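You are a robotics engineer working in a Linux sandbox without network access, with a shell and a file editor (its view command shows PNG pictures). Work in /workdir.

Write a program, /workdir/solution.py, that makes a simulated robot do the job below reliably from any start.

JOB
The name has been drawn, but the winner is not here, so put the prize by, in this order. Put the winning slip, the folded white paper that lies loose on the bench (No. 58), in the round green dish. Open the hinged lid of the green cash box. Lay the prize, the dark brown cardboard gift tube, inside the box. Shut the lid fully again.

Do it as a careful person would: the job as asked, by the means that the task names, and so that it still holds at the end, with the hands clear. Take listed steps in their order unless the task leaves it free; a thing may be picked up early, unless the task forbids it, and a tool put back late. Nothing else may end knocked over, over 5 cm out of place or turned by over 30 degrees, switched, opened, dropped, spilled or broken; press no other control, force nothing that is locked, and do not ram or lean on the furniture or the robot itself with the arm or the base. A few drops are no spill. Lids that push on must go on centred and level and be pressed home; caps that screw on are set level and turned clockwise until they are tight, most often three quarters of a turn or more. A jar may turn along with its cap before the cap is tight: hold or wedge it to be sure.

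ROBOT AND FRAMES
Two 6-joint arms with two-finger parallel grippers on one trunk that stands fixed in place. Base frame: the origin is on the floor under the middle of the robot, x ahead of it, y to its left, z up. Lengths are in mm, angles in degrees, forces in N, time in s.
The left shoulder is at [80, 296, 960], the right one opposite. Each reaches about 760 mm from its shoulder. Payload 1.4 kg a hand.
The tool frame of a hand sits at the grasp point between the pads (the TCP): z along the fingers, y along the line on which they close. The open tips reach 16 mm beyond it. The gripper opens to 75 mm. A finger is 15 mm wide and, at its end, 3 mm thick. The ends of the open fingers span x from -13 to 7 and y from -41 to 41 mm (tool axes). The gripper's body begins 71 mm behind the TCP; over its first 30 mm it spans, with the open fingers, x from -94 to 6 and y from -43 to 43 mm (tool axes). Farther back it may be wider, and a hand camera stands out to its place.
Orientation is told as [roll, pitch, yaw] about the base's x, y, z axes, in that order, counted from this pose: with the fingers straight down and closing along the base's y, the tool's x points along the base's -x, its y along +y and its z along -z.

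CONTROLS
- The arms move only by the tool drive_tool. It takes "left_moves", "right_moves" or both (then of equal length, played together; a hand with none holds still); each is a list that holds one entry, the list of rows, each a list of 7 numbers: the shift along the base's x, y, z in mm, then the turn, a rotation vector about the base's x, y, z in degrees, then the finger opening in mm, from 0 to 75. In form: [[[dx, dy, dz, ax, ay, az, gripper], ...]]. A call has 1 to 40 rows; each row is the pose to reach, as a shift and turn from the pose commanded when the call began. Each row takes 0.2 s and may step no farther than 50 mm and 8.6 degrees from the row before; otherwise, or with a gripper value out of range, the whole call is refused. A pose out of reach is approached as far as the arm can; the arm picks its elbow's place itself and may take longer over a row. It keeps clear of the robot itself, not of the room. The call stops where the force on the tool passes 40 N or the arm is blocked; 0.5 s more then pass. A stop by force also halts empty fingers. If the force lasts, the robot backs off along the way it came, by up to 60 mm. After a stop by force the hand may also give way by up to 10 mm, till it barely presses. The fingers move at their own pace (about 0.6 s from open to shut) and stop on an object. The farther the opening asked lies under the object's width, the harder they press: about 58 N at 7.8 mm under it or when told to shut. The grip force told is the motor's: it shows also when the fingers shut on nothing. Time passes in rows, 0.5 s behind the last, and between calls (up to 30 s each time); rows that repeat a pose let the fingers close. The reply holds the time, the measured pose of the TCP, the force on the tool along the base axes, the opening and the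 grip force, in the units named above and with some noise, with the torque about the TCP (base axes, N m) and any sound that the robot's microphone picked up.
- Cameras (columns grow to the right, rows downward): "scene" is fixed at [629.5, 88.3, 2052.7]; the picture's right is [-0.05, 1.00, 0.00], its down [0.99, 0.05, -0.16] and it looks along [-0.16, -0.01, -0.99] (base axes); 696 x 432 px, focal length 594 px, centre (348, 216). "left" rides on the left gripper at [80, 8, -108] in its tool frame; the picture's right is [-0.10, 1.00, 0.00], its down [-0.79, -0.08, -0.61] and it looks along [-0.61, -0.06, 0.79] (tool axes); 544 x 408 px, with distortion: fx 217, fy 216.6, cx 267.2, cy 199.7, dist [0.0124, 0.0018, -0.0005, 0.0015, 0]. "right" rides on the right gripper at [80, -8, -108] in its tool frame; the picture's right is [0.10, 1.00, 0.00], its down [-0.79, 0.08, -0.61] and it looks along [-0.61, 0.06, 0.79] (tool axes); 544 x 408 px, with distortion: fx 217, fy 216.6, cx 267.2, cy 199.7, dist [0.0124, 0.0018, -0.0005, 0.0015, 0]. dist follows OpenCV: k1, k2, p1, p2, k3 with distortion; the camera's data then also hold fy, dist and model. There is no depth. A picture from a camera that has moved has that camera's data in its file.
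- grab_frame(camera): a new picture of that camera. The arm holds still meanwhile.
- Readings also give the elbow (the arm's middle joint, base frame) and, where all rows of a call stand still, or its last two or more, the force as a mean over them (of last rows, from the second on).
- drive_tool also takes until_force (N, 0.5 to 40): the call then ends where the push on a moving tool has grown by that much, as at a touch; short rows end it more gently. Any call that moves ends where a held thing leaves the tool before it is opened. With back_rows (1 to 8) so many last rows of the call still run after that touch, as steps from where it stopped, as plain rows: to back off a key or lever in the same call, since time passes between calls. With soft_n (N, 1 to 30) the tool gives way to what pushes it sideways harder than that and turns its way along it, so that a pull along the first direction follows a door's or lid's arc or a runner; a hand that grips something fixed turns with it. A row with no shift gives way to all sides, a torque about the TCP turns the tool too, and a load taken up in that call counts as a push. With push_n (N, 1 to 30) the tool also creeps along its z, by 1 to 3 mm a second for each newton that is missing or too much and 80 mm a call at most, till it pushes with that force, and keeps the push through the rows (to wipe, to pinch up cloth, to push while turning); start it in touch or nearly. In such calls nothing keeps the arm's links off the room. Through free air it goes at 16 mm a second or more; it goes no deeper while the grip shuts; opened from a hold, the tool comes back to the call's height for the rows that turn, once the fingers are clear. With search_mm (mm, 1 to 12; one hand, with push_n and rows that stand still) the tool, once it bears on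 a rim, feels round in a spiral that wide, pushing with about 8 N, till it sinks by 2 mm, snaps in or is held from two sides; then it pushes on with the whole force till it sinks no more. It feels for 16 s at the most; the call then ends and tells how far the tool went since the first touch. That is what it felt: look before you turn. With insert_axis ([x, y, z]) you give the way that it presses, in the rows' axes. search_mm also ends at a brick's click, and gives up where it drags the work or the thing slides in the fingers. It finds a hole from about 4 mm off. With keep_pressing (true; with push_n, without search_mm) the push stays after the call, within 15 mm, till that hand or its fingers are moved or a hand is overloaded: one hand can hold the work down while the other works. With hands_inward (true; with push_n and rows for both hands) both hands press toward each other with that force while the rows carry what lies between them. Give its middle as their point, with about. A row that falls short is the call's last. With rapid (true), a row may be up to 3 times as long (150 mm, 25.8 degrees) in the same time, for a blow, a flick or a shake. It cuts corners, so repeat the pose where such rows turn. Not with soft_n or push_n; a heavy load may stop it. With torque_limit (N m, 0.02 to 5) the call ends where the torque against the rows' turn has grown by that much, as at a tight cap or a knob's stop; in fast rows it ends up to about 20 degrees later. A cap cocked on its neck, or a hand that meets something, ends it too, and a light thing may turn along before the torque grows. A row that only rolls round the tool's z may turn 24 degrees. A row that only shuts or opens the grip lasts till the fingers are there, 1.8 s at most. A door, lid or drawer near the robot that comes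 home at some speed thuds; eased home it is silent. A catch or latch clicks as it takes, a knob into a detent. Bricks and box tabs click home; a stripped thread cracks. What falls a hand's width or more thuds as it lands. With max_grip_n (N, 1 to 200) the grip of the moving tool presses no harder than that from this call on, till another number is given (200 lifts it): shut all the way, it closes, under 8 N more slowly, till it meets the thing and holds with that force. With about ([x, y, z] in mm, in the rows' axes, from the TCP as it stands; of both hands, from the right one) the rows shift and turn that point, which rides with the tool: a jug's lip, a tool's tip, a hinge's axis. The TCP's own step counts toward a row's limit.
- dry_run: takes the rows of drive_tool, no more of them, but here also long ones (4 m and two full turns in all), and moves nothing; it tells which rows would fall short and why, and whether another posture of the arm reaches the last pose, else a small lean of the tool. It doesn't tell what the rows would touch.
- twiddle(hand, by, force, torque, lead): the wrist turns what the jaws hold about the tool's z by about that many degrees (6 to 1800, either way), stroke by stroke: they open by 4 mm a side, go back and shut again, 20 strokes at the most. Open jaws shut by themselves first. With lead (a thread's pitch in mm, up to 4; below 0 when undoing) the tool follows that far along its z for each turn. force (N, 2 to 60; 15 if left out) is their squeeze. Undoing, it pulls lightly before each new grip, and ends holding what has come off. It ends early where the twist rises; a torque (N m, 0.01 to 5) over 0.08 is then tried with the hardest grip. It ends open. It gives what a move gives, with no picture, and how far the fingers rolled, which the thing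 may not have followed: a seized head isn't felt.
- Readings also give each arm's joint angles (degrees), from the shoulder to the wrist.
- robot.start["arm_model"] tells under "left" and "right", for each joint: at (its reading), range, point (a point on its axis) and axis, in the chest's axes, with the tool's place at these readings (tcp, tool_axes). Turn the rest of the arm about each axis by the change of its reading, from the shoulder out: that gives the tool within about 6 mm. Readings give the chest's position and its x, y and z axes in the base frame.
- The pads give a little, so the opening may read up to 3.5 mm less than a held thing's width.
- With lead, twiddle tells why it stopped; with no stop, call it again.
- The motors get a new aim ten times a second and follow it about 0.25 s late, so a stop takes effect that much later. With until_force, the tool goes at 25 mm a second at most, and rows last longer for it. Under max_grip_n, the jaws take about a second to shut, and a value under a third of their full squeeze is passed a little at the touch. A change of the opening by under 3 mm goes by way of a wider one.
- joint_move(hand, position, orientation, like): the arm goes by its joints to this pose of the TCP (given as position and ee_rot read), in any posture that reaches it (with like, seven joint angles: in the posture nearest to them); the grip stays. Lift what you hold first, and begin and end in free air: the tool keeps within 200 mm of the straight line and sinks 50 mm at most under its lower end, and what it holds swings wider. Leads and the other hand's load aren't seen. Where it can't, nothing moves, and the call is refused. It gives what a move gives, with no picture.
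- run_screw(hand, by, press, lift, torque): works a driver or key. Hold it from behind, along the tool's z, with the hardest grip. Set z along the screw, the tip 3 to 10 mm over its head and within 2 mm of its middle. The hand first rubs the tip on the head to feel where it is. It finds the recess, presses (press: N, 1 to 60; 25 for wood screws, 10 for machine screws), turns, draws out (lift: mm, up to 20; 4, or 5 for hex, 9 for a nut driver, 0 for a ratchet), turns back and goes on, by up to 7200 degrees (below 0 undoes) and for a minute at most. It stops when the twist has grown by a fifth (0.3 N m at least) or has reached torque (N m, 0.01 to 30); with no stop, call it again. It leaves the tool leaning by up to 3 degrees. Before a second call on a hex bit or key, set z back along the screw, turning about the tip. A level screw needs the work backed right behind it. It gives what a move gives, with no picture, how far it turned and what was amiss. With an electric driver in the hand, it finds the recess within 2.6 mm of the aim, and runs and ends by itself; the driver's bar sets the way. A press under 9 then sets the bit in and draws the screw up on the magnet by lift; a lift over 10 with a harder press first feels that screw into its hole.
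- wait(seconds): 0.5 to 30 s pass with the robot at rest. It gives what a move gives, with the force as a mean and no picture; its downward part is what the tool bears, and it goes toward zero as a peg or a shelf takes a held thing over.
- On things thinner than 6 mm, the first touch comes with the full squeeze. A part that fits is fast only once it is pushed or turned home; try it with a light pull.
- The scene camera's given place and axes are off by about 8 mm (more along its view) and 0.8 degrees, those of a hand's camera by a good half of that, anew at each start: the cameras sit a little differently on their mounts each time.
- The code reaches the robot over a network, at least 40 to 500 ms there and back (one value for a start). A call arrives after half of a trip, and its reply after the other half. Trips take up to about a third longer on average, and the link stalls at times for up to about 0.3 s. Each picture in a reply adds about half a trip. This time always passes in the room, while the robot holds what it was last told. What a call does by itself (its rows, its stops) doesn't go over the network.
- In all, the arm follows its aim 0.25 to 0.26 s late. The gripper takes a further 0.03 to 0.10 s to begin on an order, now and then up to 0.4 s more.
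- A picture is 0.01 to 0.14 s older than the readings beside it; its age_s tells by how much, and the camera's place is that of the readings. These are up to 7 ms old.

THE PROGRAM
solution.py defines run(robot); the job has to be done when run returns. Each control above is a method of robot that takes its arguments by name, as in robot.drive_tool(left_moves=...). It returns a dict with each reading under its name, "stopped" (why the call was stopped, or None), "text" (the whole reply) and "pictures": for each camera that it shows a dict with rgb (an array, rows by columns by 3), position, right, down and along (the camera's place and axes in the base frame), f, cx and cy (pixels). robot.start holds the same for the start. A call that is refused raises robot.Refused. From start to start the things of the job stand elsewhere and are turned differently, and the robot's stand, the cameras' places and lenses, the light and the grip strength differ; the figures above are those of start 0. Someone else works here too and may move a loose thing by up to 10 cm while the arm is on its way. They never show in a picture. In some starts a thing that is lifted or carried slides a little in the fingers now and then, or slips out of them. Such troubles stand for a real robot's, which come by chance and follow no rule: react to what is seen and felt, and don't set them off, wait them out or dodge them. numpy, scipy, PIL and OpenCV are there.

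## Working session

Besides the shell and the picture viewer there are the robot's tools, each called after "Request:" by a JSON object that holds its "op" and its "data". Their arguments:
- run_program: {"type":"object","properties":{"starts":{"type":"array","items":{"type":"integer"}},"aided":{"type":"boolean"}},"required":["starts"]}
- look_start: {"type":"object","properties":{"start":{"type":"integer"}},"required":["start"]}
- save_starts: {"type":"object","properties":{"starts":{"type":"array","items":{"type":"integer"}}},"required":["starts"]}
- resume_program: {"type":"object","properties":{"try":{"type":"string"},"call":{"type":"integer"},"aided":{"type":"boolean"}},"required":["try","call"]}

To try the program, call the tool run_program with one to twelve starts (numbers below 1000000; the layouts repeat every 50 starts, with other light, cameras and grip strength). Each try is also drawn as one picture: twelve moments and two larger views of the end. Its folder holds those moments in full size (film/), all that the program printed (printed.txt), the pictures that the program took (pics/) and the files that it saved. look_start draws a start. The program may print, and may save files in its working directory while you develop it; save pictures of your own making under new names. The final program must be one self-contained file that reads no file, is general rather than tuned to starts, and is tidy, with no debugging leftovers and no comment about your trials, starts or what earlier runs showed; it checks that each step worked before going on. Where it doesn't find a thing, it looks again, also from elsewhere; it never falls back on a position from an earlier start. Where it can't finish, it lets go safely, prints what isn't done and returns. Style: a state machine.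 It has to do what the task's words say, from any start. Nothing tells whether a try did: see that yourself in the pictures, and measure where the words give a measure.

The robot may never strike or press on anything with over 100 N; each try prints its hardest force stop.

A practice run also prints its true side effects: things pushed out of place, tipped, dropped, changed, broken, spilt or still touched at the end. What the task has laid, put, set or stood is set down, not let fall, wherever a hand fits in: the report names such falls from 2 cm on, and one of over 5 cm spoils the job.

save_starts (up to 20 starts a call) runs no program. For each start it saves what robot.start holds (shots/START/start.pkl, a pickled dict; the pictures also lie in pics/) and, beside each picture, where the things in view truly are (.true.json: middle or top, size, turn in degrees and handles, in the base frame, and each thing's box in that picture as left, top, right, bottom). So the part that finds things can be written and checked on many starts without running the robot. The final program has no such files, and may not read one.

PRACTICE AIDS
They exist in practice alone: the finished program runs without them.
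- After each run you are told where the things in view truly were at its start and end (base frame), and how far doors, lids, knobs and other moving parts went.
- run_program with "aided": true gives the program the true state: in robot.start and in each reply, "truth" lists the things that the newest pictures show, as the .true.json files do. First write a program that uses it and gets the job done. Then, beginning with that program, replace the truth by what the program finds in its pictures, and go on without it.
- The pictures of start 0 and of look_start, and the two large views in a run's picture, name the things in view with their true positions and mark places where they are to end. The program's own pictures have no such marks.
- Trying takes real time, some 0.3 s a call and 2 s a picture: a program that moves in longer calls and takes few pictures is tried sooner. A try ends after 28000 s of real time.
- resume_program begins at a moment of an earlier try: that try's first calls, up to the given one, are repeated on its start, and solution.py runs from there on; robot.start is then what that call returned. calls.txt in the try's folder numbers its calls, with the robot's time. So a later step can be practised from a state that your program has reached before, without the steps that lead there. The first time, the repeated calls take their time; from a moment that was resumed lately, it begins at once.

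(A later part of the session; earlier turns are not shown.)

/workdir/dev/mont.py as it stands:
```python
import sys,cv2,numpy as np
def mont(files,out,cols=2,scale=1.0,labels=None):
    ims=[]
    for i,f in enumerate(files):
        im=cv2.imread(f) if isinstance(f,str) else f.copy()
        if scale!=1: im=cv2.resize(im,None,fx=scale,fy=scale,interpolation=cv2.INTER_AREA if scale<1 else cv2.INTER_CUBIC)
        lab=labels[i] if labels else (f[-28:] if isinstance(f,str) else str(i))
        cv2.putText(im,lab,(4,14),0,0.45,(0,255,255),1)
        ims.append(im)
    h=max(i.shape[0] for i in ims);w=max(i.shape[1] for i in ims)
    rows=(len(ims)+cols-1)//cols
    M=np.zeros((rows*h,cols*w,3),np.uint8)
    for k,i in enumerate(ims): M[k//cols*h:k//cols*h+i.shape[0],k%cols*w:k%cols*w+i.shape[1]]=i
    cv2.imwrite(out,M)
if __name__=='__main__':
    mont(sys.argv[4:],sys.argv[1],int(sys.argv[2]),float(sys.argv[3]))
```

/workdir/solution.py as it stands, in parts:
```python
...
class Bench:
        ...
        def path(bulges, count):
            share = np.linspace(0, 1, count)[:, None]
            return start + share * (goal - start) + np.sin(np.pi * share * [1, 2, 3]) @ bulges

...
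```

Request:
{"op": "run_program", "data": {"starts": [435835,546936,657038,768139,879240,980341,191442,202543,313644,424745,535846,646947]}}

```text
start 435835: the program ran to its end; ended at 199 s after 75 calls; force stops 0; side effects: none; picture: runs/032_start435835/film.png
truly, at the start (base frame, mm): entry slip middle [382.0, -30.0, 918.0], its own corners [[358.0, -35.0, 910.0], [370.0, -40.0, 939.0], [379.0, -15.0, 939.0], [367.0, -11.0, 910.0]], 61% lying open; green dish middle [460.0, -120.0, 922.0], turned -90.0 degrees; cash box lid middle [532.0, 107.0, 986.0], turned to -0.0 degrees (shut 0.0, open 105.0); gift tube middle [409.0, 303.0, 930.0], turned -150.0 degrees; curved sheath middle [424.0, -580.0, 926.0], turned -79.0 degrees; narrow sheath middle [455.0, -304.0, 919.0], turned -99.0 degrees; cash box middle [532.0, 109.0, 936.0], turned -1.0 degrees; yellow note middle [400.0, 600.0, 910.0], its own corners [[354.0, 645.0, 910.0], [372.0, 542.0, 910.0], [447.0, 555.0, 910.0], [428.0, 658.0, 910.0]], 100% lying open; yellow note middle [546.0, -274.0, 919.0], its own corners [[511.0, -228.0, 910.0], [520.0, -327.0, 910.0], [581.0, -322.0, 910.0], [572.0, -222.0, 910.0]], 94% lying open; short sheath middle [603.0, -299.0, 918.0], turned 99.0 degrees
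truly, at the end (base frame, mm): entry slip middle [459.0, -121.0, 922.0], its own corners [[437.0, -111.0, 914.0], [445.0, -123.0, 944.0], [467.0, -109.0, 944.0], [459.0, -97.0, 914.0]], 60% lying open; green dish middle [460.0, -120.0, 922.0], turned -90.0 degrees; cash box lid middle [531.0, 110.0, 986.0], turned to -0.0 degrees (shut 0.0, open 105.0); yellow note middle [400.0, 600.0, 910.0], its own corners [[354.0, 645.0, 910.0], [372.0, 542.0, 910.0], [447.0, 555.0, 910.0], [428.0, 658.0, 910.0]], 100% lying open; curved sheath middle [424.0, -580.0, 926.0], turned -79.0 degrees; narrow sheath middle [455.0, -304.0, 919.0], turned -99.0 degrees; yellow note middle [400.0, 750.0, 910.0], its own corners [[384.0, 811.0, 910.0], [346.0, 718.0, 910.0], [417.0, 689.0, 910.0], [454.0, 782.0, 910.0]], 100% lying open; yellow note middle [546.0, -274.0, 919.0], its own corners [[511.0, -228.0, 910.0], [520.0, -327.0, 910.0], [581.0, -322.0, 910.0], [572.0, -222.0, 910.0]], 94% lying open; russet sheath middle [595.0, -534.0, 919.0], turned -90.0 degrees
truly, parts that move: cash box lid turns from 0 (shut) to 105 (open) degrees: -0 at the start, -0 to 105 on the way, -0 at the end
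Done: the slip is in the dish and the tube is shut in the box.

start 546936: the program ran to its end; ended at 215 s after 75 calls; force stops 0; side effects: none; picture: runs/032_start546936/film.png
truly, at the start (base frame, mm): entry slip middle [382.0, -30.0, 918.0], its own corners [[358.0, -35.0, 910.0], [370.0, -40.0, 939.0], [379.0, -15.0, 939.0], [367.0, -11.0, 910.0]], 61% lying open; green dish middle [463.0, -147.0, 922.0], turned -175.0 degrees; cash box lid middle [565.0, 174.0, 986.0], turned to -0.0 degrees (shut 0.0, open 105.0); gift tube middle [410.0, 414.0, 930.0], turned 168.0 degrees; yellow note middle [400.0, 600.0, 910.0], its own corners [[354.0, 645.0, 910.0], [372.0, 542.0, 910.0], [447.0, 555.0, 910.0], [428.0, 658.0, 910.0]], 100% lying open; curved sheath middle [424.0, -580.0, 926.0], turned -79.0 degrees; narrow sheath middle [455.0, -304.0, 919.0], turned -99.0 degrees; yellow note middle [400.0, 750.0, 910.0], its own corners [[384.0, 811.0, 910.0], [346.0, 718.0, 910.0], [417.0, 689.0, 910.0], [454.0, 782.0, 910.0]], 100% lying open; russet sheath middle [595.0, -534.0, 919.0], turned -90.0 degrees; yellow note middle [546.0, -274.0, 919.0], its own corners [[511.0, -228.0, 910.0], [520.0, -327.0, 910.0], [581.0, -322.0, 910.0], [572.0, -222.0, 910.0]], 94% lying open; short sheath middle [603.0, -299.0, 918.0], turned 99.0 degrees; cash box middle [563.0, 173.0, 936.0], turned 125.0 degrees
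truly, at the end (base frame, mm): entry slip middle [454.0, -126.0, 924.0], its own corners [[433.0, -109.0, 914.0], [442.0, -127.0, 947.0], [467.0, -120.0, 947.0], [457.0, -99.0, 914.0]], 64% lying open; green dish middle [463.0, -147.0, 922.0], turned -175.0 degrees; cash box lid middle [565.0, 174.0, 986.0], turned to -0.0 degrees (shut 0.0, open 105.0); yellow note middle [400.0, 600.0, 910.0], its own corners [[354.0, 645.0, 910.0], [372.0, 542.0, 910.0], [447.0, 555.0, 910.0], [428.0, 658.0, 910.0]], 100% lying open; curved sheath middle [424.0, -580.0, 926.0], turned -79.0 degrees; narrow sheath middle [455.0, -304.0, 919.0], turned -99.0 degrees; yellow note middle [546.0, -274.0, 919.0], its own corners [[511.0, -228.0, 910.0], [520.0, -327.0, 910.0], [581.0, -322.0, 910.0], [572.0, -222.0, 910.0]], 94% lying open
truly, parts that move: cash box lid turns from 0 (shut) to 105 (open) degrees: -0 at the start, -0 to 105 on the way, -0 at the end
Done: the slip is in the dish and the tube is shut in the box.

start 657038: the program ran to its end; ended at 202 s after 76 calls; force stops 0; side effects: none; picture: runs/032_start657038/film.png
truly, at the start (base frame, mm): entry slip middle [382.0, -30.0, 918.0], its own corners [[358.0, -35.0, 910.0], [370.0, -40.0, 939.0], [379.0, -15.0, 939.0], [367.0, -11.0, 910.0]], 61% lying open; green dish middle [433.0, -141.0, 922.0], turned 4.0 degrees; cash box lid middle [439.0, 246.0, 986.0], turned to -0.0 degrees (shut 0.0, open 105.0); gift tube middle [374.0, 445.0, 930.0], turned 59.0 degrees; cash box middle [439.0, 248.0, 936.0], turned 9.0 degrees; curved sheath middle [424.0, -580.0, 926.0], turned -79.0 degrees; narrow sheath middle [455.0, -304.0, 919.0], turned -99.0 degrees; yellow note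 middle [400.0, 600.0, 910.0], its own corners [[354.0, 645.0, 910.0], [372.0, 542.0, 910.0], [447.0, 555.0, 910.0], [428.0, 658.0, 910.0]], 100% lying open; yellow note middle [546.0, -274.0, 919.0], its own corners [[511.0, -228.0, 910.0], [520.0, -327.0, 910.0], [581.0, -322.0, 910.0], [572.0, -222.0, 910.0]], 94% lying open; russet sheath middle [595.0, -534.0, 919.0], turned -90.0 degrees; short sheath middle [603.0, -299.0, 918.0], turned 99.0 degrees
truly, at the end (base frame, mm): entry slip middle [431.0, -139.0, 922.0], its own corners [[407.0, -134.0, 914.0], [418.0, -144.0, 944.0], [436.0, -125.0, 944.0], [425.0, -115.0, 914.0]], 59% lying open; green dish middle [433.0, -141.0, 922.0], turned 4.0 degrees; cash box lid middle [432.0, 249.0, 986.0], turned to -0.0 degrees (shut 0.0, open 105.0); yellow note middle [400.0, 600.0, 910.0], its own corners [[354.0, 645.0, 910.0], [372.0, 542.0, 910.0], [447.0, 555.0, 910.0], [428.0, 658.0, 910.0]], 100% lying open; curved sheath middle [424.0, -580.0, 926.0], turned -79.0 degrees; cash box middle [431.0, 251.0, 936.0], turned 10.0 degrees; narrow sheath middle [455.0, -304.0, 919.0], turned -99.0 degrees; yellow note middle [400.0, 750.0, 910.0], its own corners [[384.0, 811.0, 910.0], [346.0, 718.0, 910.0], [417.0, 689.0, 910.0], [454.0, 782.0, 910.0]], 100% lying open; yellow note middle [546.0, -274.0, 919.0], its own corners [[511.0, -228.0, 910.0], [520.0, -327.0, 910.0], [581.0, -322.0, 910.0], [572.0, -222.0, 910.0]], 94% lying open
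truly, parts that move: cash box lid turns from 0 (shut) to 105 (open) degrees: -0 at the start, -0 to 105 on the way, -0 at the end
Done: the slip is in the dish and the tube is shut in the box.

start 768139: the program ran to its end; ended at 188 s after 75 calls; force stops 0; side effects: none; picture: runs/032_start768139/film.png
truly, at the start (base frame, mm): entry slip middle [432.0, -130.0, 918.0], its own corners [[408.0, -135.0, 910.0], [420.0, -140.0, 939.0], [429.0, -115.0, 939.0], [417.0, -111.0, 910.0]], 61% lying open; green dish middle [399.0, -234.0, 922.0], turned -89.0 degrees; cash box lid middle [452.0, 45.0, 986.0], turned to -0.0 degrees (shut 0.0, open 105.0); gift tube middle [409.0, 290.0, 930.0], turned -41.0 degrees; narrow sheath middle [505.0, -404.0, 919.0], turned -99.0 degrees; yellow note middle [450.0, 500.0, 910.0], its own corners [[404.0, 545.0, 910.0], [422.0, 442.0, 910.0], [497.0, 455.0, 910.0], [478.0, 558.0, 910.0]], 100% lying open; yellow note middle [596.0, -374.0, 919.0], its own corners [[561.0, -328.0, 910.0], [570.0, -427.0, 910.0], [631.0, -422.0, 910.0], [622.0, -322.0, 910.0]], 94% lying open; yellow note middle [450.0, 650.0, 910.0], its own corners [[434.0, 711.0, 910.0], [396.0, 618.0, 910.0], [467.0, 589.0, 910.0], [504.0, 682.0, 910.0]], 100% lying open; short sheath middle [653.0, -399.0, 918.0], turned 99.0 degrees; curved sheath middle [474.0, -680.0, 926.0], turned -79.0 degrees; yellow note middle [646.0, -226.0, 910.0], its own corners [[618.0, -168.0, 910.0], [600.0, -271.0, 910.0], [674.0, -284.0, 910.0], [693.0, -181.0, 911.0]], 100% lying open; russet sheath middle [645.0, -634.0, 919.0], turned -90.0 degrees; neatsfoot oil bottle middle [445.0, 859.0, 1033.0], turned -85.0 degrees
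truly, at the end (base frame, mm): entry slip middle [397.0, -231.0, 923.0], its own corners [[401.0, -207.0, 914.0], [390.0, -219.0, 946.0], [410.0, -237.0, 946.0], [421.0, -223.0, 914.0]], 61% lying open; green dish middle [399.0, -234.0, 922.0], turned -89.0 degrees; cash box lid middle [451.0, 49.0, 986.0], turned to -0.0 degrees (shut 0.0, open 105.0); yellow note middle [450.0, 500.0, 910.0], its own corners [[404.0, 545.0, 910.0], [422.0, 442.0, 910.0], [497.0, 455.0, 910.0], [478.0, 558.0, 910.0]], 100% lying open; narrow sheath middle [505.0, -404.0, 919.0], turned -99.0 degrees; yellow note middle [450.0, 650.0, 910.0], its own corners [[434.0, 711.0, 910.0], [396.0, 618.0, 910.0], [467.0, 589.0, 910.0], [504.0, 682.0, 910.0]], 100% lying open; curved sheath middle [474.0, -680.0, 926.0], turned -79.0 degrees; yellow note middle [596.0, -374.0, 919.0], its own corners [[561.0, -328.0, 910.0], [570.0, -427.0, 910.0], [631.0, -422.0, 910.0], [622.0, -322.0, 910.0]], 94% lying open
truly, parts that move: cash box lid turns from 0 (shut) to 105 (open) degrees: -0 at the start, -0 to 105 on the way, -0 at the end
Done: the slip is in the dish and the tube is shut in the box.

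start 879240: the program ran to its end; ended at 193 s after 78 calls; force stops 0; side effects: none; picture: runs/032_start879240/film.png
truly, at the start (base frame, mm): entry slip middle [432.0, -30.0, 918.0], its own corners [[408.0, -35.0, 910.0], [420.0, -40.0, 939.0], [429.0, -15.0, 939.0], [417.0, -11.0, 910.0]], 61% lying open; green dish middle [486.0, -129.0, 922.0], turned -77.0 degrees; cash box lid middle [581.0, 174.0, 986.0], turned to -0.0 degrees (shut 0.0, open 105.0); gift tube middle [481.0, 399.0, 930.0], turned 169.0 degrees; cash box top [582.0, 176.0, 914.0], turned -17.0 degrees; narrow sheath middle [505.0, -304.0, 919.0], turned -99.0 degrees; cash box middle [582.0, 176.0, 936.0], turned -17.0 degrees; yellow note middle [596.0, -274.0, 919.0], its own corners [[561.0, -228.0, 910.0], [570.0, -327.0, 910.0], [631.0, -322.0, 910.0], [622.0, -222.0, 910.0]], 94% lying open; short sheath middle [653.0, -299.0, 918.0], turned 99.0 degrees; yellow note middle [646.0, -126.0, 910.0], its own corners [[618.0, -68.0, 910.0], [600.0, -171.0, 910.0], [674.0, -184.0, 910.0], [693.0, -81.0, 911.0]], 100% lying open; yellow note middle [450.0, 600.0, 910.0], its own corners [[404.0, 645.0, 910.0], [422.0, 542.0, 910.0], [497.0, 555.0, 910.0], [478.0, 658.0, 910.0]], 100% lying open; curved sheath middle [474.0, -580.0, 926.0], turned -79.0 degrees
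truly, at the end (base frame, mm): entry slip middle [479.0, -122.0, 925.0], its own corners [[484.0, -94.0, 915.0], [461.0, -121.0, 950.0], [476.0, -143.0, 951.0], [505.0, -110.0, 916.0]], 66% lying open; green dish middle [486.0, -129.0, 922.0], turned -77.0 degrees; cash box lid middle [580.0, 174.0, 986.0], turned to -0.0 degrees (shut 0.0, open 105.0); yellow note middle [450.0, 600.0, 910.0], its own corners [[404.0, 645.0, 910.0], [422.0, 542.0, 910.0], [497.0, 555.0, 910.0], [478.0, 658.0, 910.0]], 100% lying open; curved sheath middle [474.0, -580.0, 926.0], turned -79.0 degrees; narrow sheath middle [505.0, -304.0, 919.0], turned -99.0 degrees; yellow note middle [450.0, 750.0, 910.0], its own corners [[434.0, 811.0, 910.0], [396.0, 718.0, 910.0], [467.0, 689.0, 910.0], [504.0, 782.0, 910.0]], 100% lying open
truly, parts that move: cash box lid turns from 0 (shut) to 105 (open) degrees: -0 at the start, -0 to 105 on the way, -0 at the end
Done: the slip is in the dish and the tube is shut in the box.

start 980341: the program ran to its end; ended at 240 s after 76 calls; force stops 0; side effects: none; picture: runs/032_start980341/film.png
truly, at the start (base frame, mm): entry slip middle [432.0, -130.0, 918.0], its own corners [[408.0, -135.0, 910.0], [420.0, -140.0, 939.0], [429.0, -115.0, 939.0], [417.0, -111.0, 910.0]], 61% lying open; green dish middle [412.0, -226.0, 922.0], turned 0.0 degrees; cash box lid middle [538.0, 35.0, 986.0], turned to -0.0 degrees (shut 0.0, open 105.0); gift tube middle [489.0, 257.0, 930.0], turned -50.0 degrees; narrow sheath middle [505.0, -404.0, 919.0], turned -99.0 degrees; yellow note middle [450.0, 500.0, 910.0], its own corners [[404.0, 545.0, 910.0], [422.0, 442.0, 910.0], [497.0, 455.0, 910.0], [478.0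, 558.0, 910.0]], 100% lying open; yellow note middle [596.0, -374.0, 919.0], its own corners [[561.0, -328.0, 910.0], [570.0, -427.0, 910.0], [631.0, -422.0, 910.0], [622.0, -322.0, 910.0]], 94% lying open; short sheath middle [653.0, -399.0, 918.0], turned 99.0 degrees; cash box middle [540.0, 35.0, 936.0], turned -94.0 degrees; curved sheath middle [474.0, -680.0, 926.0], turned -79.0 degrees; yellow note middle [450.0, 650.0, 910.0], its own corners [[434.0, 711.0, 910.0], [396.0, 618.0, 910.0], [467.0, 589.0, 910.0], [504.0, 682.0, 910.0]], 100% lying open; yellow note middle [646.0, -226.0, 910.0], its own corners [[618.0, -168.0, 910.0], [600.0, -271.0, 910.0], [674.0, -284.0, 910.0], [693.0, -181.0, 911.0]], 100% lying open; russet sheath middle [645.0, -634.0, 919.0], turned -90.0 degrees
truly, at the end (base frame, mm): entry slip middle [416.0, -223.0, 923.0], its own corners [[393.0, -211.0, 914.0], [406.0, -230.0, 948.0], [426.0, -215.0, 947.0], [415.0, -197.0, 914.0]], 62% lying open; green dish middle [412.0, -226.0, 922.0], turned 0.0 degrees; cash box lid middle [537.0, 36.0, 986.0], turned to -0.0 degrees (shut 0.0, open 105.0); yellow note middle [450.0, 500.0, 910.0], its own corners [[404.0, 545.0, 910.0], [422.0, 442.0, 910.0], [497.0, 455.0, 910.0], [478.0, 558.0, 910.0]], 100% lying open; narrow sheath middle [505.0, -404.0, 919.0], turned -99.0 degrees; yellow note middle [450.0, 650.0, 910.0], its own corners [[434.0, 711.0, 910.0], [396.0, 618.0, 910.0], [467.0, 589.0, 910.0], [504.0, 682.0, 910.0]], 100% lying open; curved sheath middle [474.0, -680.0, 926.0], turned -79.0 degrees; yellow note middle [596.0, -374.0, 919.0], its own corners [[561.0, -328.0, 910.0], [570.0, -427.0, 910.0], [631.0, -422.0, 910.0], [622.0, -322.0, 910.0]], 94%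 lying open
truly, parts that move: cash box lid turns from 0 (shut) to 105 (open) degrees: -0 at the start, -0 to 105 on the way, -0 at the end
Done: the slip is in the dish and the tube is shut in the box.

start 191442: the program ran to its end; ended at 228 s after 78 calls; force stops 0; side effects: none; picture: runs/032_start191442/film.png
truly, at the start (base frame, mm): entry slip middle [432.0, -30.0, 918.0], its own corners [[408.0, -35.0, 910.0], [420.0, -40.0, 939.0], [429.0, -15.0, 939.0], [417.0, -11.0, 910.0]], 61% lying open; green dish middle [425.0, -144.0, 922.0], turned -98.0 degrees; cash box lid middle [619.0, 248.0, 986.0], turned to -0.0 degrees (shut 0.0, open 105.0); gift tube middle [378.0, 440.0, 930.0], turned -90.0 degrees; narrow sheath middle [505.0, -304.0, 919.0], turned -99.0 degrees; curved sheath middle [474.0, -580.0, 926.0], turned -79.0 degrees; cash box middle [620.0, 246.0, 936.0], turned -166.0 degrees; yellow note middle [596.0, -274.0, 919.0], its own corners [[561.0, -228.0, 910.0], [570.0, -327.0, 910.0], [631.0, -322.0, 910.0], [622.0, -222.0, 910.0]], 94% lying open; short sheath middle [653.0, -299.0, 918.0], turned 99.0 degrees; yellow note middle [450.0, 600.0, 910.0], its own corners [[404.0, 645.0, 910.0], [422.0, 542.0, 910.0], [497.0, 555.0, 910.0], [478.0, 658.0, 910.0]], 100% lying open; russet sheath middle [645.0, -534.0, 919.0], turned -90.0 degrees; yellow note middle [646.0, -126.0, 910.0], its own corners [[618.0, -68.0, 910.0], [600.0, -171.0, 910.0], [674.0, -184.0, 910.0], [693.0, -81.0, 911.0]], 100% lying open
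truly, at the end (base frame, mm): entry slip middle [423.0, -149.0, 922.0], its own corners [[401.0, -137.0, 914.0], [409.0, -151.0, 945.0], [432.0, -139.0, 945.0], [424.0, -124.0, 914.0]], 62% lying open; green dish middle [425.0, -144.0, 922.0], turned -98.0 degrees; cash box lid middle [621.0, 246.0, 986.0], turned to -0.0 degrees (shut 0.0, open 105.0); yellow note middle [450.0, 600.0, 910.0], its own corners [[404.0, 645.0, 910.0], [422.0, 542.0, 910.0], [497.0, 555.0, 910.0], [478.0, 658.0, 910.0]], 100% lying open; curved sheath middle [474.0, -580.0, 926.0], turned -79.0 degrees; narrow sheath middle [505.0, -304.0, 919.0], turned -99.0 degrees; yellow note middle [450.0, 750.0, 910.0], its own corners [[434.0, 811.0, 910.0], [396.0, 718.0, 910.0], [467.0, 689.0, 910.0], [504.0, 782.0, 910.0]], 100% lying open
truly, parts that move: cash box lid turns from 0 (shut) to 105 (open) degrees: -0 at the start, -0 to 105 on the way, -0 at the end
Done: the slip is in the dish and the tube is shut in the box.

start 202543: the program ran to its end; ended at 193 s after 76 calls; force stops 0; side effects: none; picture: runs/032_start202543/film.png
truly, at the start (base frame, mm): entry slip middle [382.0, -30.0, 918.0], its own corners [[358.0, -35.0, 910.0], [370.0, -40.0, 939.0], [379.0, -15.0, 939.0], [367.0, -11.0, 910.0]], 61% lying open; green dish middle [471.0, -137.0, 922.0], turned 12.0 degrees; cash box lid middle [585.0, 196.0, 986.0], turned to -0.0 degrees (shut 0.0, open 105.0); gift tube middle [411.0, 436.0, 930.0], turned 6.0 degrees; curved sheath middle [424.0, -580.0, 926.0], turned -79.0 degrees; narrow sheath middle [455.0, -304.0, 919.0], turned -99.0 degrees; cash box middle [585.0, 198.0, 936.0], turned 3.0 degrees; yellow note middle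 [400.0, 600.0, 910.0], its own corners [[354.0, 645.0, 910.0], [372.0, 542.0, 910.0], [447.0, 555.0, 910.0], [428.0, 658.0, 910.0]], 100% lying open; yellow note middle [546.0, -274.0, 919.0], its own corners [[511.0, -228.0, 910.0], [520.0, -327.0, 910.0], [581.0, -322.0, 910.0], [572.0, -222.0, 910.0]], 94% lying open; russet sheath middle [595.0, -534.0, 919.0], turned -90.0 degrees; short sheath middle [603.0, -299.0, 918.0], turned 99.0 degrees
truly, at the end (base frame, mm): entry slip middle [468.0, -129.0, 924.0], its own corners [[454.0, -105.0, 914.0], [456.0, -136.0, 949.0], [481.0, -133.0, 950.0], [480.0, -104.0, 914.0]], 66% lying open; green dish middle [471.0, -137.0, 922.0], turned 12.0 degrees; cash box lid middle [584.0, 198.0, 986.0], turned to -0.0 degrees (shut 0.0, open 105.0); yellow note middle [400.0, 600.0, 910.0], its own corners [[354.0, 645.0, 910.0], [372.0, 542.0, 910.0], [447.0, 555.0, 910.0], [428.0, 658.0, 910.0]], 100% lying open; curved sheath middle [424.0, -580.0, 926.0], turned -79.0 degrees; narrow sheath middle [455.0, -304.0, 919.0], turned -99.0 degrees; yellow note middle [400.0, 750.0, 910.0], its own corners [[384.0, 811.0, 910.0], [346.0, 718.0, 910.0], [417.0, 689.0, 910.0], [454.0, 782.0, 910.0]], 100% lying open; yellow note middle [546.0, -274.0, 919.0], its own corners [[511.0, -228.0, 910.0], [520.0, -327.0, 910.0], [581.0, -322.0, 910.0], [572.0, -222.0, 910.0]], 94% lying open
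truly, parts that move: cash box lid turns from 0 (shut) to 105 (open) degrees: -0 at the start, -0 to 105 on the way, -0 at the end
Done: the slip is in the dish and the tube is shut in the box.

start 313644: the program ran to its end; ended at 335 s after 111 calls; force stops 0; side effects: none; picture: runs/032_start313644/film.png
truly, at the start (base frame, mm): entry slip middle [432.0, -30.0, 918.0], its own corners [[408.0, -35.0, 910.0], [420.0, -40.0, 939.0], [429.0, -15.0, 939.0], [417.0, -11.0, 910.0]], 61% lying open; green dish middle [452.0, -123.0, 922.0], turned 85.0 degrees; cash box lid middle [489.0, 177.0, 986.0], turned to -0.0 degrees (shut 0.0, open 105.0); gift tube middle [433.0, 414.0, 930.0], turned 9.0 degrees; narrow sheath middle [505.0, -304.0, 919.0], turned -99.0 degrees; yellow note middle [450.0, 600.0, 910.0], its own corners [[404.0, 645.0, 910.0], [422.0, 542.0, 910.0], [497.0, 555.0, 910.0], [478.0, 658.0, 910.0]], 100% lying open; yellow note middle [596.0, -274.0, 919.0], its own corners [[561.0, -228.0, 910.0], [570.0, -327.0, 910.0], [631.0, -322.0, 910.0], [622.0, -222.0, 910.0]], 94% lying open; short sheath middle [653.0, -299.0, 918.0], turned 99.0 degrees; yellow note middle [646.0, -126.0, 910.0], its own corners [[618.0, -68.0, 910.0], [600.0, -171.0, 910.0], [674.0, -184.0, 910.0], [693.0, -81.0, 911.0]], 100% lying open; yellow note middle [450.0, 750.0, 910.0], its own corners [[434.0, 811.0, 910.0], [396.0, 718.0, 910.0], [467.0, 689.0, 910.0], [504.0, 782.0, 910.0]], 100% lying open; curved sheath middle [474.0, -580.0, 926.0], turned -79.0 degrees; cash box middle [487.0, 178.0, 936.0], turned 52.0 degrees
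truly, at the end (base frame, mm): entry slip middle [453.0, -121.0, 923.0], its own corners [[428.0, -118.0, 914.0], [441.0, -128.0, 945.0], [458.0, -109.0, 945.0], [445.0, -98.0, 914.0]], 62% lying open; green dish middle [452.0, -123.0, 922.0], turned 85.0 degrees; cash box lid middle [494.0, 176.0, 986.0], turned to -0.0 degrees (shut 0.0, open 105.0); yellow note middle [450.0, 600.0, 910.0], its own corners [[404.0, 645.0, 910.0], [422.0, 542.0, 910.0], [497.0, 555.0, 910.0], [478.0, 658.0, 910.0]], 100% lying open; curved sheath middle [474.0, -580.0, 926.0], turned -79.0 degrees; narrow sheath middle [505.0, -304.0, 919.0], turned -99.0 degrees; yellow note middle [450.0, 750.0, 910.0], its own corners [[434.0, 811.0, 910.0], [396.0, 718.0, 910.0], [467.0, 689.0, 910.0], [504.0, 782.0, 910.0]], 100% lying open; cash box middle [492.0, 178.0, 936.0], turned 53.0 degrees
truly, parts that move: cash box lid turns from 0 (shut) to 105 (open) degrees: -0 at the start, -0 to 105 on the way, -0 at the end
Done: the slip is in the dish and the tube is shut in the box.

start 424745: the program ran to its end; ended at 201 s after 78 calls; force stops 0; side effects: none; picture: runs/032_start424745/film.png
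truly, at the start (base frame, mm): entry slip middle [432.0, -80.0, 918.0], its own corners [[408.0, -85.0, 910.0], [420.0, -90.0, 939.0], [429.0, -65.0, 939.0], [417.0, -61.0, 910.0]], 61% lying open; green dish middle [526.0, -133.0, 922.0], turned 87.0 degrees; cash box lid middle [620.0, 129.0, 986.0], turned to -0.0 degrees (shut 0.0, open 105.0); gift tube middle [491.0, 321.0, 930.0], turned 91.0 degrees; narrow sheath middle [505.0, -354.0, 919.0], turned -99.0 degrees; yellow note middle [596.0, -324.0, 919.0], its own corners [[561.0, -278.0, 910.0], [570.0, -377.0, 910.0], [631.0, -372.0, 910.0], [622.0, -272.0, 910.0]], 94% lying open; yellow note middle [450.0, 550.0, 910.0], its own corners [[404.0, 595.0, 910.0], [422.0, 492.0, 910.0], [497.0, 505.0, 910.0], [478.0, 608.0, 910.0]], 100% lying open; cash box middle [620.0, 131.0, 936.0], turned 3.0 degrees; yellow note middle [646.0, -176.0, 910.0], its own corners [[618.0, -118.0, 910.0], [600.0, -221.0, 910.0], [674.0, -234.0, 910.0], [693.0, -131.0, 911.0]], 100% lying open; short sheath middle [653.0, -349.0, 918.0], turned 99.0 degrees; curved sheath middle [474.0, -630.0, 926.0], turned -79.0 degrees; yellow note middle [710.0, -87.0, 910.0], its own corners [[683.0, -35.0, 910.0], [687.0, -140.0, 910.0], [738.0, -139.0, 911.0], [734.0, -34.0, 910.0]], 100% lying open
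truly, at the end (base frame, mm): entry slip middle [515.0, -132.0, 923.0], its own corners [[491.0, -140.0, 914.0], [509.0, -144.0, 947.0], [514.0, -119.0, 946.0], [496.0, -115.0, 914.0]], 61% lying open; green dish middle [526.0, -133.0, 922.0], turned 87.0 degrees; cash box lid middle [620.0, 130.0, 986.0], turned to -0.0 degrees (shut 0.0, open 105.0); yellow note middle [450.0, 550.0, 910.0], its own corners [[404.0, 595.0, 910.0], [422.0, 492.0, 910.0], [497.0, 505.0, 910.0], [478.0, 608.0, 910.0]], 100% lying open; narrow sheath middle [505.0, -354.0, 919.0], turned -99.0 degrees; curved sheath middle [474.0, -630.0, 926.0], turned -79.0 degrees; yellow note middle [450.0, 700.0, 910.0], its own corners [[434.0, 761.0, 910.0], [396.0, 668.0, 910.0], [467.0, 639.0, 910.0], [504.0, 732.0, 910.0]], 100% lying open; yellow note middle [596.0, -324.0, 919.0], its own corners [[561.0, -278.0, 910.0], [570.0, -377.0, 910.0], [631.0, -372.0, 910.0], [622.0, -272.0, 910.0]], 94% lying open
truly, parts that move: cash box lid turns from 0 (shut) to 105 (open) degrees: -0 at the start, -0 to 105 on the way, -0 at the end
Done: the slip is in the dish and the tube is shut in the box.

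start 535846: the program ran to its end; ended at 305 s after 112 calls; force stops 0; side effects: none; picture: runs/032_start535846/film.png
truly, at the start (base frame, mm): entry slip middle [482.0, -30.0, 918.0], its own corners [[458.0, -35.0, 910.0], [470.0, -40.0, 939.0], [479.0, -15.0, 939.0], [467.0, -11.0, 910.0]], 61% lying open; green dish middle [496.0, -143.0, 922.0], turned 3.0 degrees; cash box lid middle [604.0, 158.0, 986.0], turned to -0.0 degrees (shut 0.0, open 105.0); gift tube middle [542.0, 361.0, 930.0], turned 177.0 degrees; narrow sheath middle [555.0, -304.0, 919.0], turned -99.0 degrees; cash box middle [602.0, 158.0, 936.0], turned 78.0 degrees; yellow note middle [646.0, -274.0, 919.0], its own corners [[611.0, -228.0, 910.0], [620.0, -327.0, 910.0], [681.0, -322.0, 910.0], [672.0, -222.0, 910.0]], 94% lying open; yellow note middle [500.0, 600.0, 910.0], its own corners [[454.0, 645.0, 910.0], [472.0, 542.0, 910.0], [547.0, 555.0, 910.0], [528.0, 658.0, 910.0]], 100% lying open; curved sheath middle [524.0, -580.0, 926.0], turned -79.0 degrees; short sheath middle [703.0, -299.0, 918.0], turned 99.0 degrees; yellow note middle [696.0, -126.0, 910.0], its own corners [[668.0, -68.0, 910.0], [650.0, -171.0, 910.0], [724.0, -184.0, 910.0], [743.0, -81.0, 911.0]], 100% lying open
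truly, at the end (base frame, mm): entry slip middle [493.0, -132.0, 923.0], its own corners [[476.0, -112.0, 914.0], [480.0, -134.0, 948.0], [506.0, -129.0, 948.0], [501.0, -107.0, 914.0]], 61% lying open; green dish middle [496.0, -143.0, 922.0], turned 3.0 degrees; cash box lid middle [608.0, 153.0, 986.0], turned to -0.0 degrees (shut 0.0, open 105.0); yellow note middle [500.0, 600.0, 910.0], its own corners [[454.0, 645.0, 910.0], [472.0, 542.0, 910.0], [547.0, 555.0, 910.0], [528.0, 658.0, 910.0]], 100% lying open; curved sheath middle [524.0, -580.0, 926.0], turned -79.0 degrees; narrow sheath middle [555.0, -304.0, 919.0], turned -99.0 degrees
truly, parts that move: cash box lid turns from 0 (shut) to 105 (open) degrees: -0 at the start, -0 to 105 on the way, -0 at the end
Done: the slip is in the dish and the tube is shut in the box.

start 646947: the program ran to its end; ended at 209 s after 76 calls; force stops 0; side effects: none; picture: runs/032_start646947/film.png
truly, at the start (base frame, mm): entry slip middle [432.0, -30.0, 918.0], its own corners [[408.0, -35.0, 910.0], [420.0, -40.0, 939.0], [429.0, -15.0, 939.0], [417.0, -11.0, 910.0]], 61% lying open; green dish middle [510.0, -120.0, 922.0], turned -90.0 degrees; cash box lid middle [462.0, 142.0, 986.0], turned to -0.0 degrees (shut 0.0, open 105.0); gift tube middle [508.0, 412.0, 930.0], turned -79.0 degrees; narrow sheath middle [505.0, -304.0, 919.0], turned -99.0 degrees; yellow note middle [450.0, 600.0, 910.0], its own corners [[404.0, 645.0, 910.0], [422.0, 542.0, 910.0], [497.0, 555.0, 910.0], [478.0, 658.0, 910.0]], 100% lying open; cash box middle [462.0, 144.0, 936.0], turned 4.0 degrees; yellow note middle [596.0, -274.0, 919.0], its own corners [[561.0, -228.0, 910.0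], [570.0, -327.0, 910.0], [631.0, -322.0, 910.0], [622.0, -222.0, 910.0]], 94% lying open; short sheath middle [653.0, -299.0, 918.0], turned 99.0 degrees; yellow note middle [646.0, -126.0, 910.0], its own corners [[618.0, -68.0, 910.0], [600.0, -171.0, 910.0], [674.0, -184.0, 910.0], [693.0, -81.0, 911.0]], 100% lying open; curved sheath middle [474.0, -580.0, 926.0], turned -79.0 degrees; yellow note middle [450.0, 750.0, 910.0], its own corners [[434.0, 811.0, 910.0], [396.0, 718.0, 910.0], [467.0, 689.0, 910.0], [504.0, 782.0, 910.0]], 100% lying open
truly, at the end (base frame, mm): entry slip middle [510.0, -120.0, 923.0], its own corners [[489.0, -106.0, 914.0], [500.0, -127.0, 948.0], [522.0, -113.0, 946.0], [512.0, -94.0, 914.0]], 64% lying open; green dish middle [510.0, -120.0, 922.0], turned -90.0 degrees; cash box lid middle [461.0, 145.0, 986.0], turned to -0.0 degrees (shut 0.0, open 105.0); yellow note middle [450.0, 600.0, 910.0], its own corners [[404.0, 645.0, 910.0], [422.0, 542.0, 910.0], [497.0, 555.0, 910.0], [478.0, 658.0, 910.0]], 100% lying open; curved sheath middle [474.0, -580.0, 926.0], turned -79.0 degrees; narrow sheath middle [505.0, -304.0, 919.0], turned -99.0 degrees; cash box middle [461.0, 147.0, 936.0], turned 5.0 degrees; yellow note middle [450.0, 750.0, 910.0], its own corners [[434.0, 811.0, 910.0], [396.0, 718.0, 910.0], [467.0, 689.0, 910.0], [504.0, 782.0, 910.0]], 100% lying open
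truly, parts that move: cash box lid turns from 0 (shut) to 105 (open) degrees: -0 at the start, -0 to 105 on the way, -0 at the end
Done: the slip is in the dish and the tube is shut in the box.
```

Request:
{"op": "run_program", "data": {"starts": [757048,868149]}}

```text
start 757048: the program ran to its end; ended at 198 s after 78 calls; force stops 0; side effects: none; picture: runs/033_start757048/film.png
truly, at the start (base frame, mm): entry slip middle [432.0, -80.0, 918.0], its own corners [[408.0, -85.0, 910.0], [420.0, -90.0, 939.0], [429.0, -65.0, 939.0], [417.0, -61.0, 910.0]], 61% lying open; green dish middle [440.0, -187.0, 922.0], turned 10.0 degrees; cash box lid middle [546.0, 144.0, 986.0], turned to -0.0 degrees (shut 0.0, open 105.0); gift tube middle [408.0, 346.0, 930.0], turned 4.0 degrees; narrow sheath middle [505.0, -354.0, 919.0], turned -99.0 degrees; cash box middle [546.0, 146.0, 936.0], turned -12.0 degrees; yellow note middle [596.0, -324.0, 919.0], its own corners [[561.0, -278.0, 910.0], [570.0, -377.0, 910.0], [631.0, -372.0, 910.0], [622.0, -272.0, 910.0]], 94% lying open; curved sheath middle [474.0, -630.0, 926.0], turned -79.0 degrees; yellow note middle [450.0, 550.0, 910.0], its own corners [[404.0, 595.0, 910.0], [422.0, 492.0, 910.0], [497.0, 505.0, 910.0], [478.0, 608.0, 910.0]], 100% lying open; short sheath middle [653.0, -349.0, 918.0], turned 99.0 degrees; yellow note middle [646.0, -176.0, 910.0], its own corners [[618.0, -118.0, 910.0], [600.0, -221.0, 910.0], [674.0, -234.0, 910.0], [693.0, -131.0, 911.0]], 100% lying open; russet sheath middle [645.0, -584.0, 919.0], turned -90.0 degrees
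truly, at the end (base frame, mm): entry slip middle [436.0, -188.0, 924.0], its own corners [[411.0, -176.0, 914.0], [439.0, -208.0, 945.0], [457.0, -189.0, 942.0], [432.0, -161.0, 914.0]], 68% lying open; green dish middle [440.0, -187.0, 922.0], turned 10.0 degrees; cash box lid middle [543.0, 147.0, 986.0], turned to -0.0 degrees (shut 0.0, open 105.0); yellow note middle [450.0, 550.0, 910.0], its own corners [[404.0, 595.0, 910.0], [422.0, 492.0, 910.0], [497.0, 505.0, 910.0], [478.0, 608.0, 910.0]], 100% lying open; narrow sheath middle [505.0, -354.0, 919.0], turned -99.0 degrees; curved sheath middle [474.0, -630.0, 926.0], turned -79.0 degrees; yellow note middle [450.0, 700.0, 910.0], its own corners [[434.0, 761.0, 910.0], [396.0, 668.0, 910.0], [467.0, 639.0, 910.0], [504.0, 732.0, 910.0]], 100% lying open; yellow note middle [596.0, -324.0, 919.0], its own corners [[561.0, -278.0, 910.0], [570.0, -377.0, 910.0], [631.0, -372.0, 910.0], [622.0, -272.0, 910.0]], 94% lying open
truly, parts that move: cash box lid turns from 0 (shut) to 105 (open) degrees: -0 at the start, -0 to 105 on the way, -0 at the end
Done: the slip is in the dish and the tube is shut in the box.

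start 868149: the program ran to its end; ended at 194 s after 76 calls; force stops 0; side effects: none; picture: runs/033_start868149/film.png
truly, at the start (base frame, mm): entry slip middle [432.0, -30.0, 918.0], its own corners [[408.0, -35.0, 910.0], [420.0, -40.0, 939.0], [429.0, -15.0, 939.0], [417.0, -11.0, 910.0]], 61% lying open; green dish middle [477.0, -125.0, 922.0], turned -96.0 degrees; cash box lid middle [586.0, 181.0, 986.0], turned to -0.0 degrees (shut 0.0, open 105.0); gift tube middle [447.0, 443.0, 930.0], turned 9.0 degrees; narrow sheath middle [505.0, -304.0, 919.0], turned -99.0 degrees; cash box middle [588.0, 180.0, 936.0], turned -104.0 degrees; yellow note middle [596.0, -274.0, 919.0], its own corners [[561.0, -228.0, 910.0], [570.0, -327.0, 910.0], [631.0, -322.0, 910.0], [622.0, -222.0, 910.0]], 94% lying open; short sheath middle [653.0, -299.0, 918.0], turned 99.0 degrees; yellow note middle [646.0, -126.0, 910.0], its own corners [[618.0, -68.0, 910.0], [600.0, -171.0, 910.0], [674.0, -184.0, 910.0], [693.0, -81.0, 911.0]], 100% lying open; yellow note middle [450.0, 600.0, 910.0], its own corners [[404.0, 645.0, 910.0], [422.0, 542.0, 910.0], [497.0, 555.0, 910.0], [478.0, 658.0, 910.0]], 100% lying open; curved sheath middle [474.0, -580.0, 926.0], turned -79.0 degrees
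truly, at the end (base frame, mm): entry slip middle [479.0, -120.0, 923.0], its own corners [[455.0, -111.0, 914.0], [469.0, -127.0, 948.0], [488.0, -110.0, 947.0], [475.0, -95.0, 914.0]], 62% lying open; green dish middle [477.0, -125.0, 922.0], turned -96.0 degrees; cash box lid middle [589.0, 179.0, 986.0], turned to -0.0 degrees (shut 0.0, open 105.0); gift tube middle [594.0, 170.0, 934.0], turned 42.0 degrees; yellow note middle [450.0, 600.0, 910.0], its own corners [[404.0, 645.0, 910.0], [422.0, 542.0, 910.0], [497.0, 555.0, 910.0], [478.0, 658.0, 910.0]], 100% lying open; curved sheath middle [474.0, -580.0, 926.0], turned -79.0 degrees; narrow sheath middle [505.0, -304.0, 919.0], turned -99.0 degrees; yellow note middle [450.0, 750.0, 910.0], its own corners [[434.0, 811.0, 910.0], [396.0, 718.0, 910.0], [467.0, 689.0, 910.0], [504.0, 782.0, 910.0]], 100% lying open
truly, parts that move: cash box lid turns from 0 (shut) to 105 (open) degrees: -0 at the start, -0 to 105 on the way, -0 at the end
Done: the slip is in the dish and the tube is shut in the box.
```

```bash
cd /workdir && cat > dev/chk.py <<'EOF'
import sys,glob,cv2,numpy as np
sys.path.insert(0,'dev')
from mont import mont
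dirs=[d for r in sys.argv[2:] for d in sorted(glob.glob(f'runs/{r}_*'))]
ims=[];labs=[]
for d in dirs:
    allp=sorted(glob.glob(d+'/pics/*.png'))
    kinds=['s' if 'scene' in f else 'h' for f in allp]
    k=''.join(kinds)
    i=k.rfind('hhshs')+3      # look before pick, look over box, scene check, look after release
    a=cv2.resize(cv2.imread(allp[i]),(224,168),interpolation=cv2.INTER_AREA)
    s=cv2.imread(allp[-1]); b_,g_,r_=cv2.split(s.astype(int))
    m=cv2.morphologyEx(np.uint8((g_>r_+8)&(g_>b_)),cv2.MORPH_OPEN,np.ones((5,5),np.uint8))
    n,_,st,_=cv2.connectedComponentsWithStats(m); st=st[1:][np.argsort(-st[1:,4])[:2]]
    x0,y0=st[:,0].min(),st[:,1].min(); x1,y1=(st[:,0]+st[:,2]).max(),(st[:,1]+st[:,3]).max()
    w=max(x1-x0,(y1-y0)*4/3)+24
    c=cv2.getRectSubPix(s,(int(w),int(w*.75)),((x0+x1)/2,(y0+y1)/2))
    ims.append(np.hstack([a,cv2.resize(c,(224,168),interpolation=cv2.INTER_AREA),np.zeros((168,4,3),np.uint8)]));labs.append(d.split('start')[1])
mont(ims,sys.argv[1],4,1.0,labs)
EOF
python3 dev/chk.py /tmp/a.png 030 031; python3 dev/chk.py /tmp/b.png 032 033; cat runs/03[0-3]_*/printed.txt runs/029_*/printed.txt | sort | uniq -c; for d in runs/029_* runs/03[0-3]_*; do cmp -s $d/solution.py solution.py || echo differs $d; done; grep -n "open(\|pickle\|truth\|DEV\|imwrite\|time\.\|start [0-9]" solution.py
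```

```text
     50 Done: the slip is in the dish and the tube is shut in the box.
733:    def open(self, width):
1240:            hand.open(thing.release)
1260:        hand.open(track.opening)
1271:        hand.open(track.opening)
1292:        hand.open(there.opening)
1470:        self.hand.open(max(self.hand.opening, 50))
1488:        self.hand.open(track.opening - 20)
```

View /tmp/a.png

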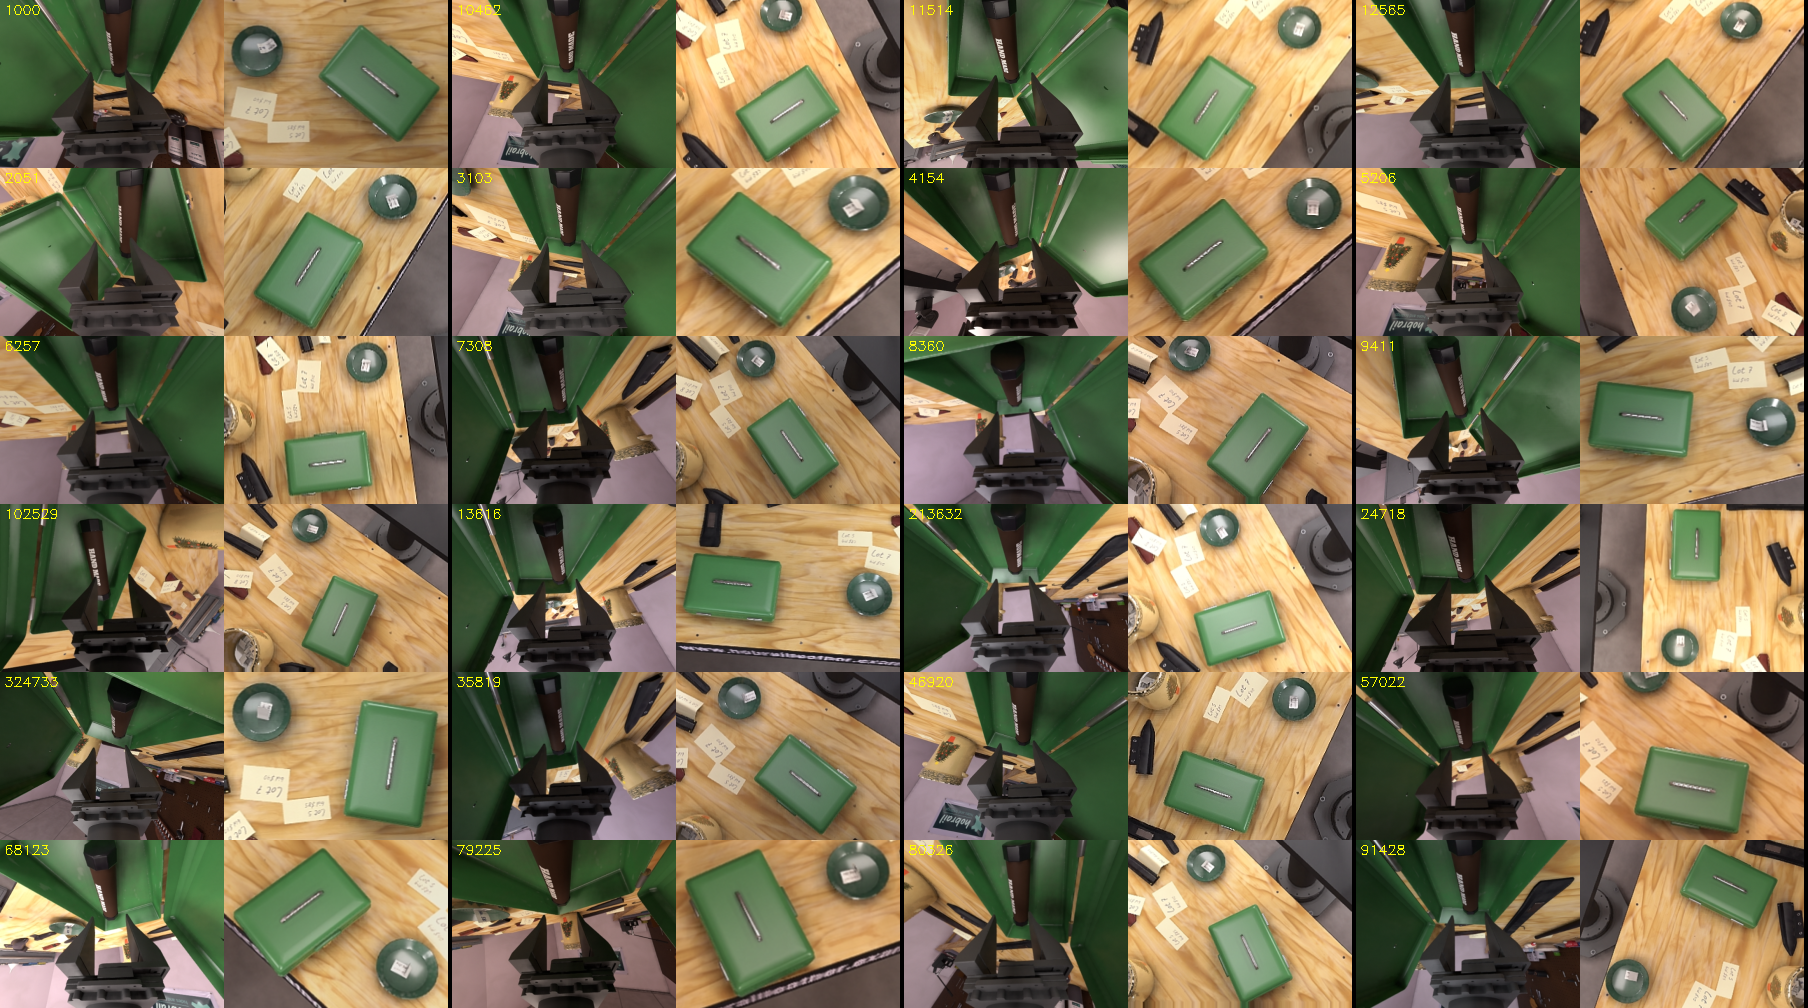

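View /tmp/b.png

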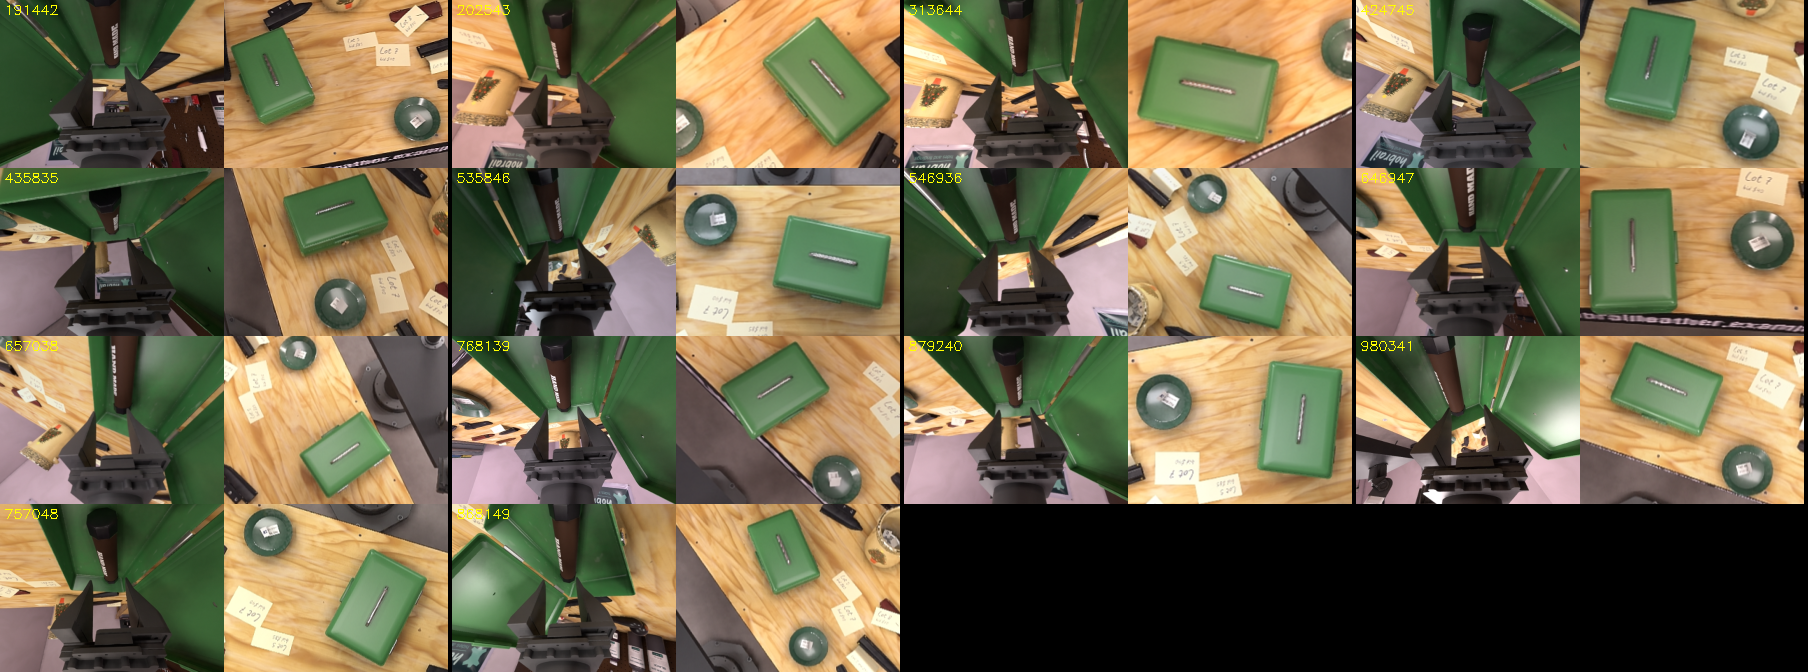

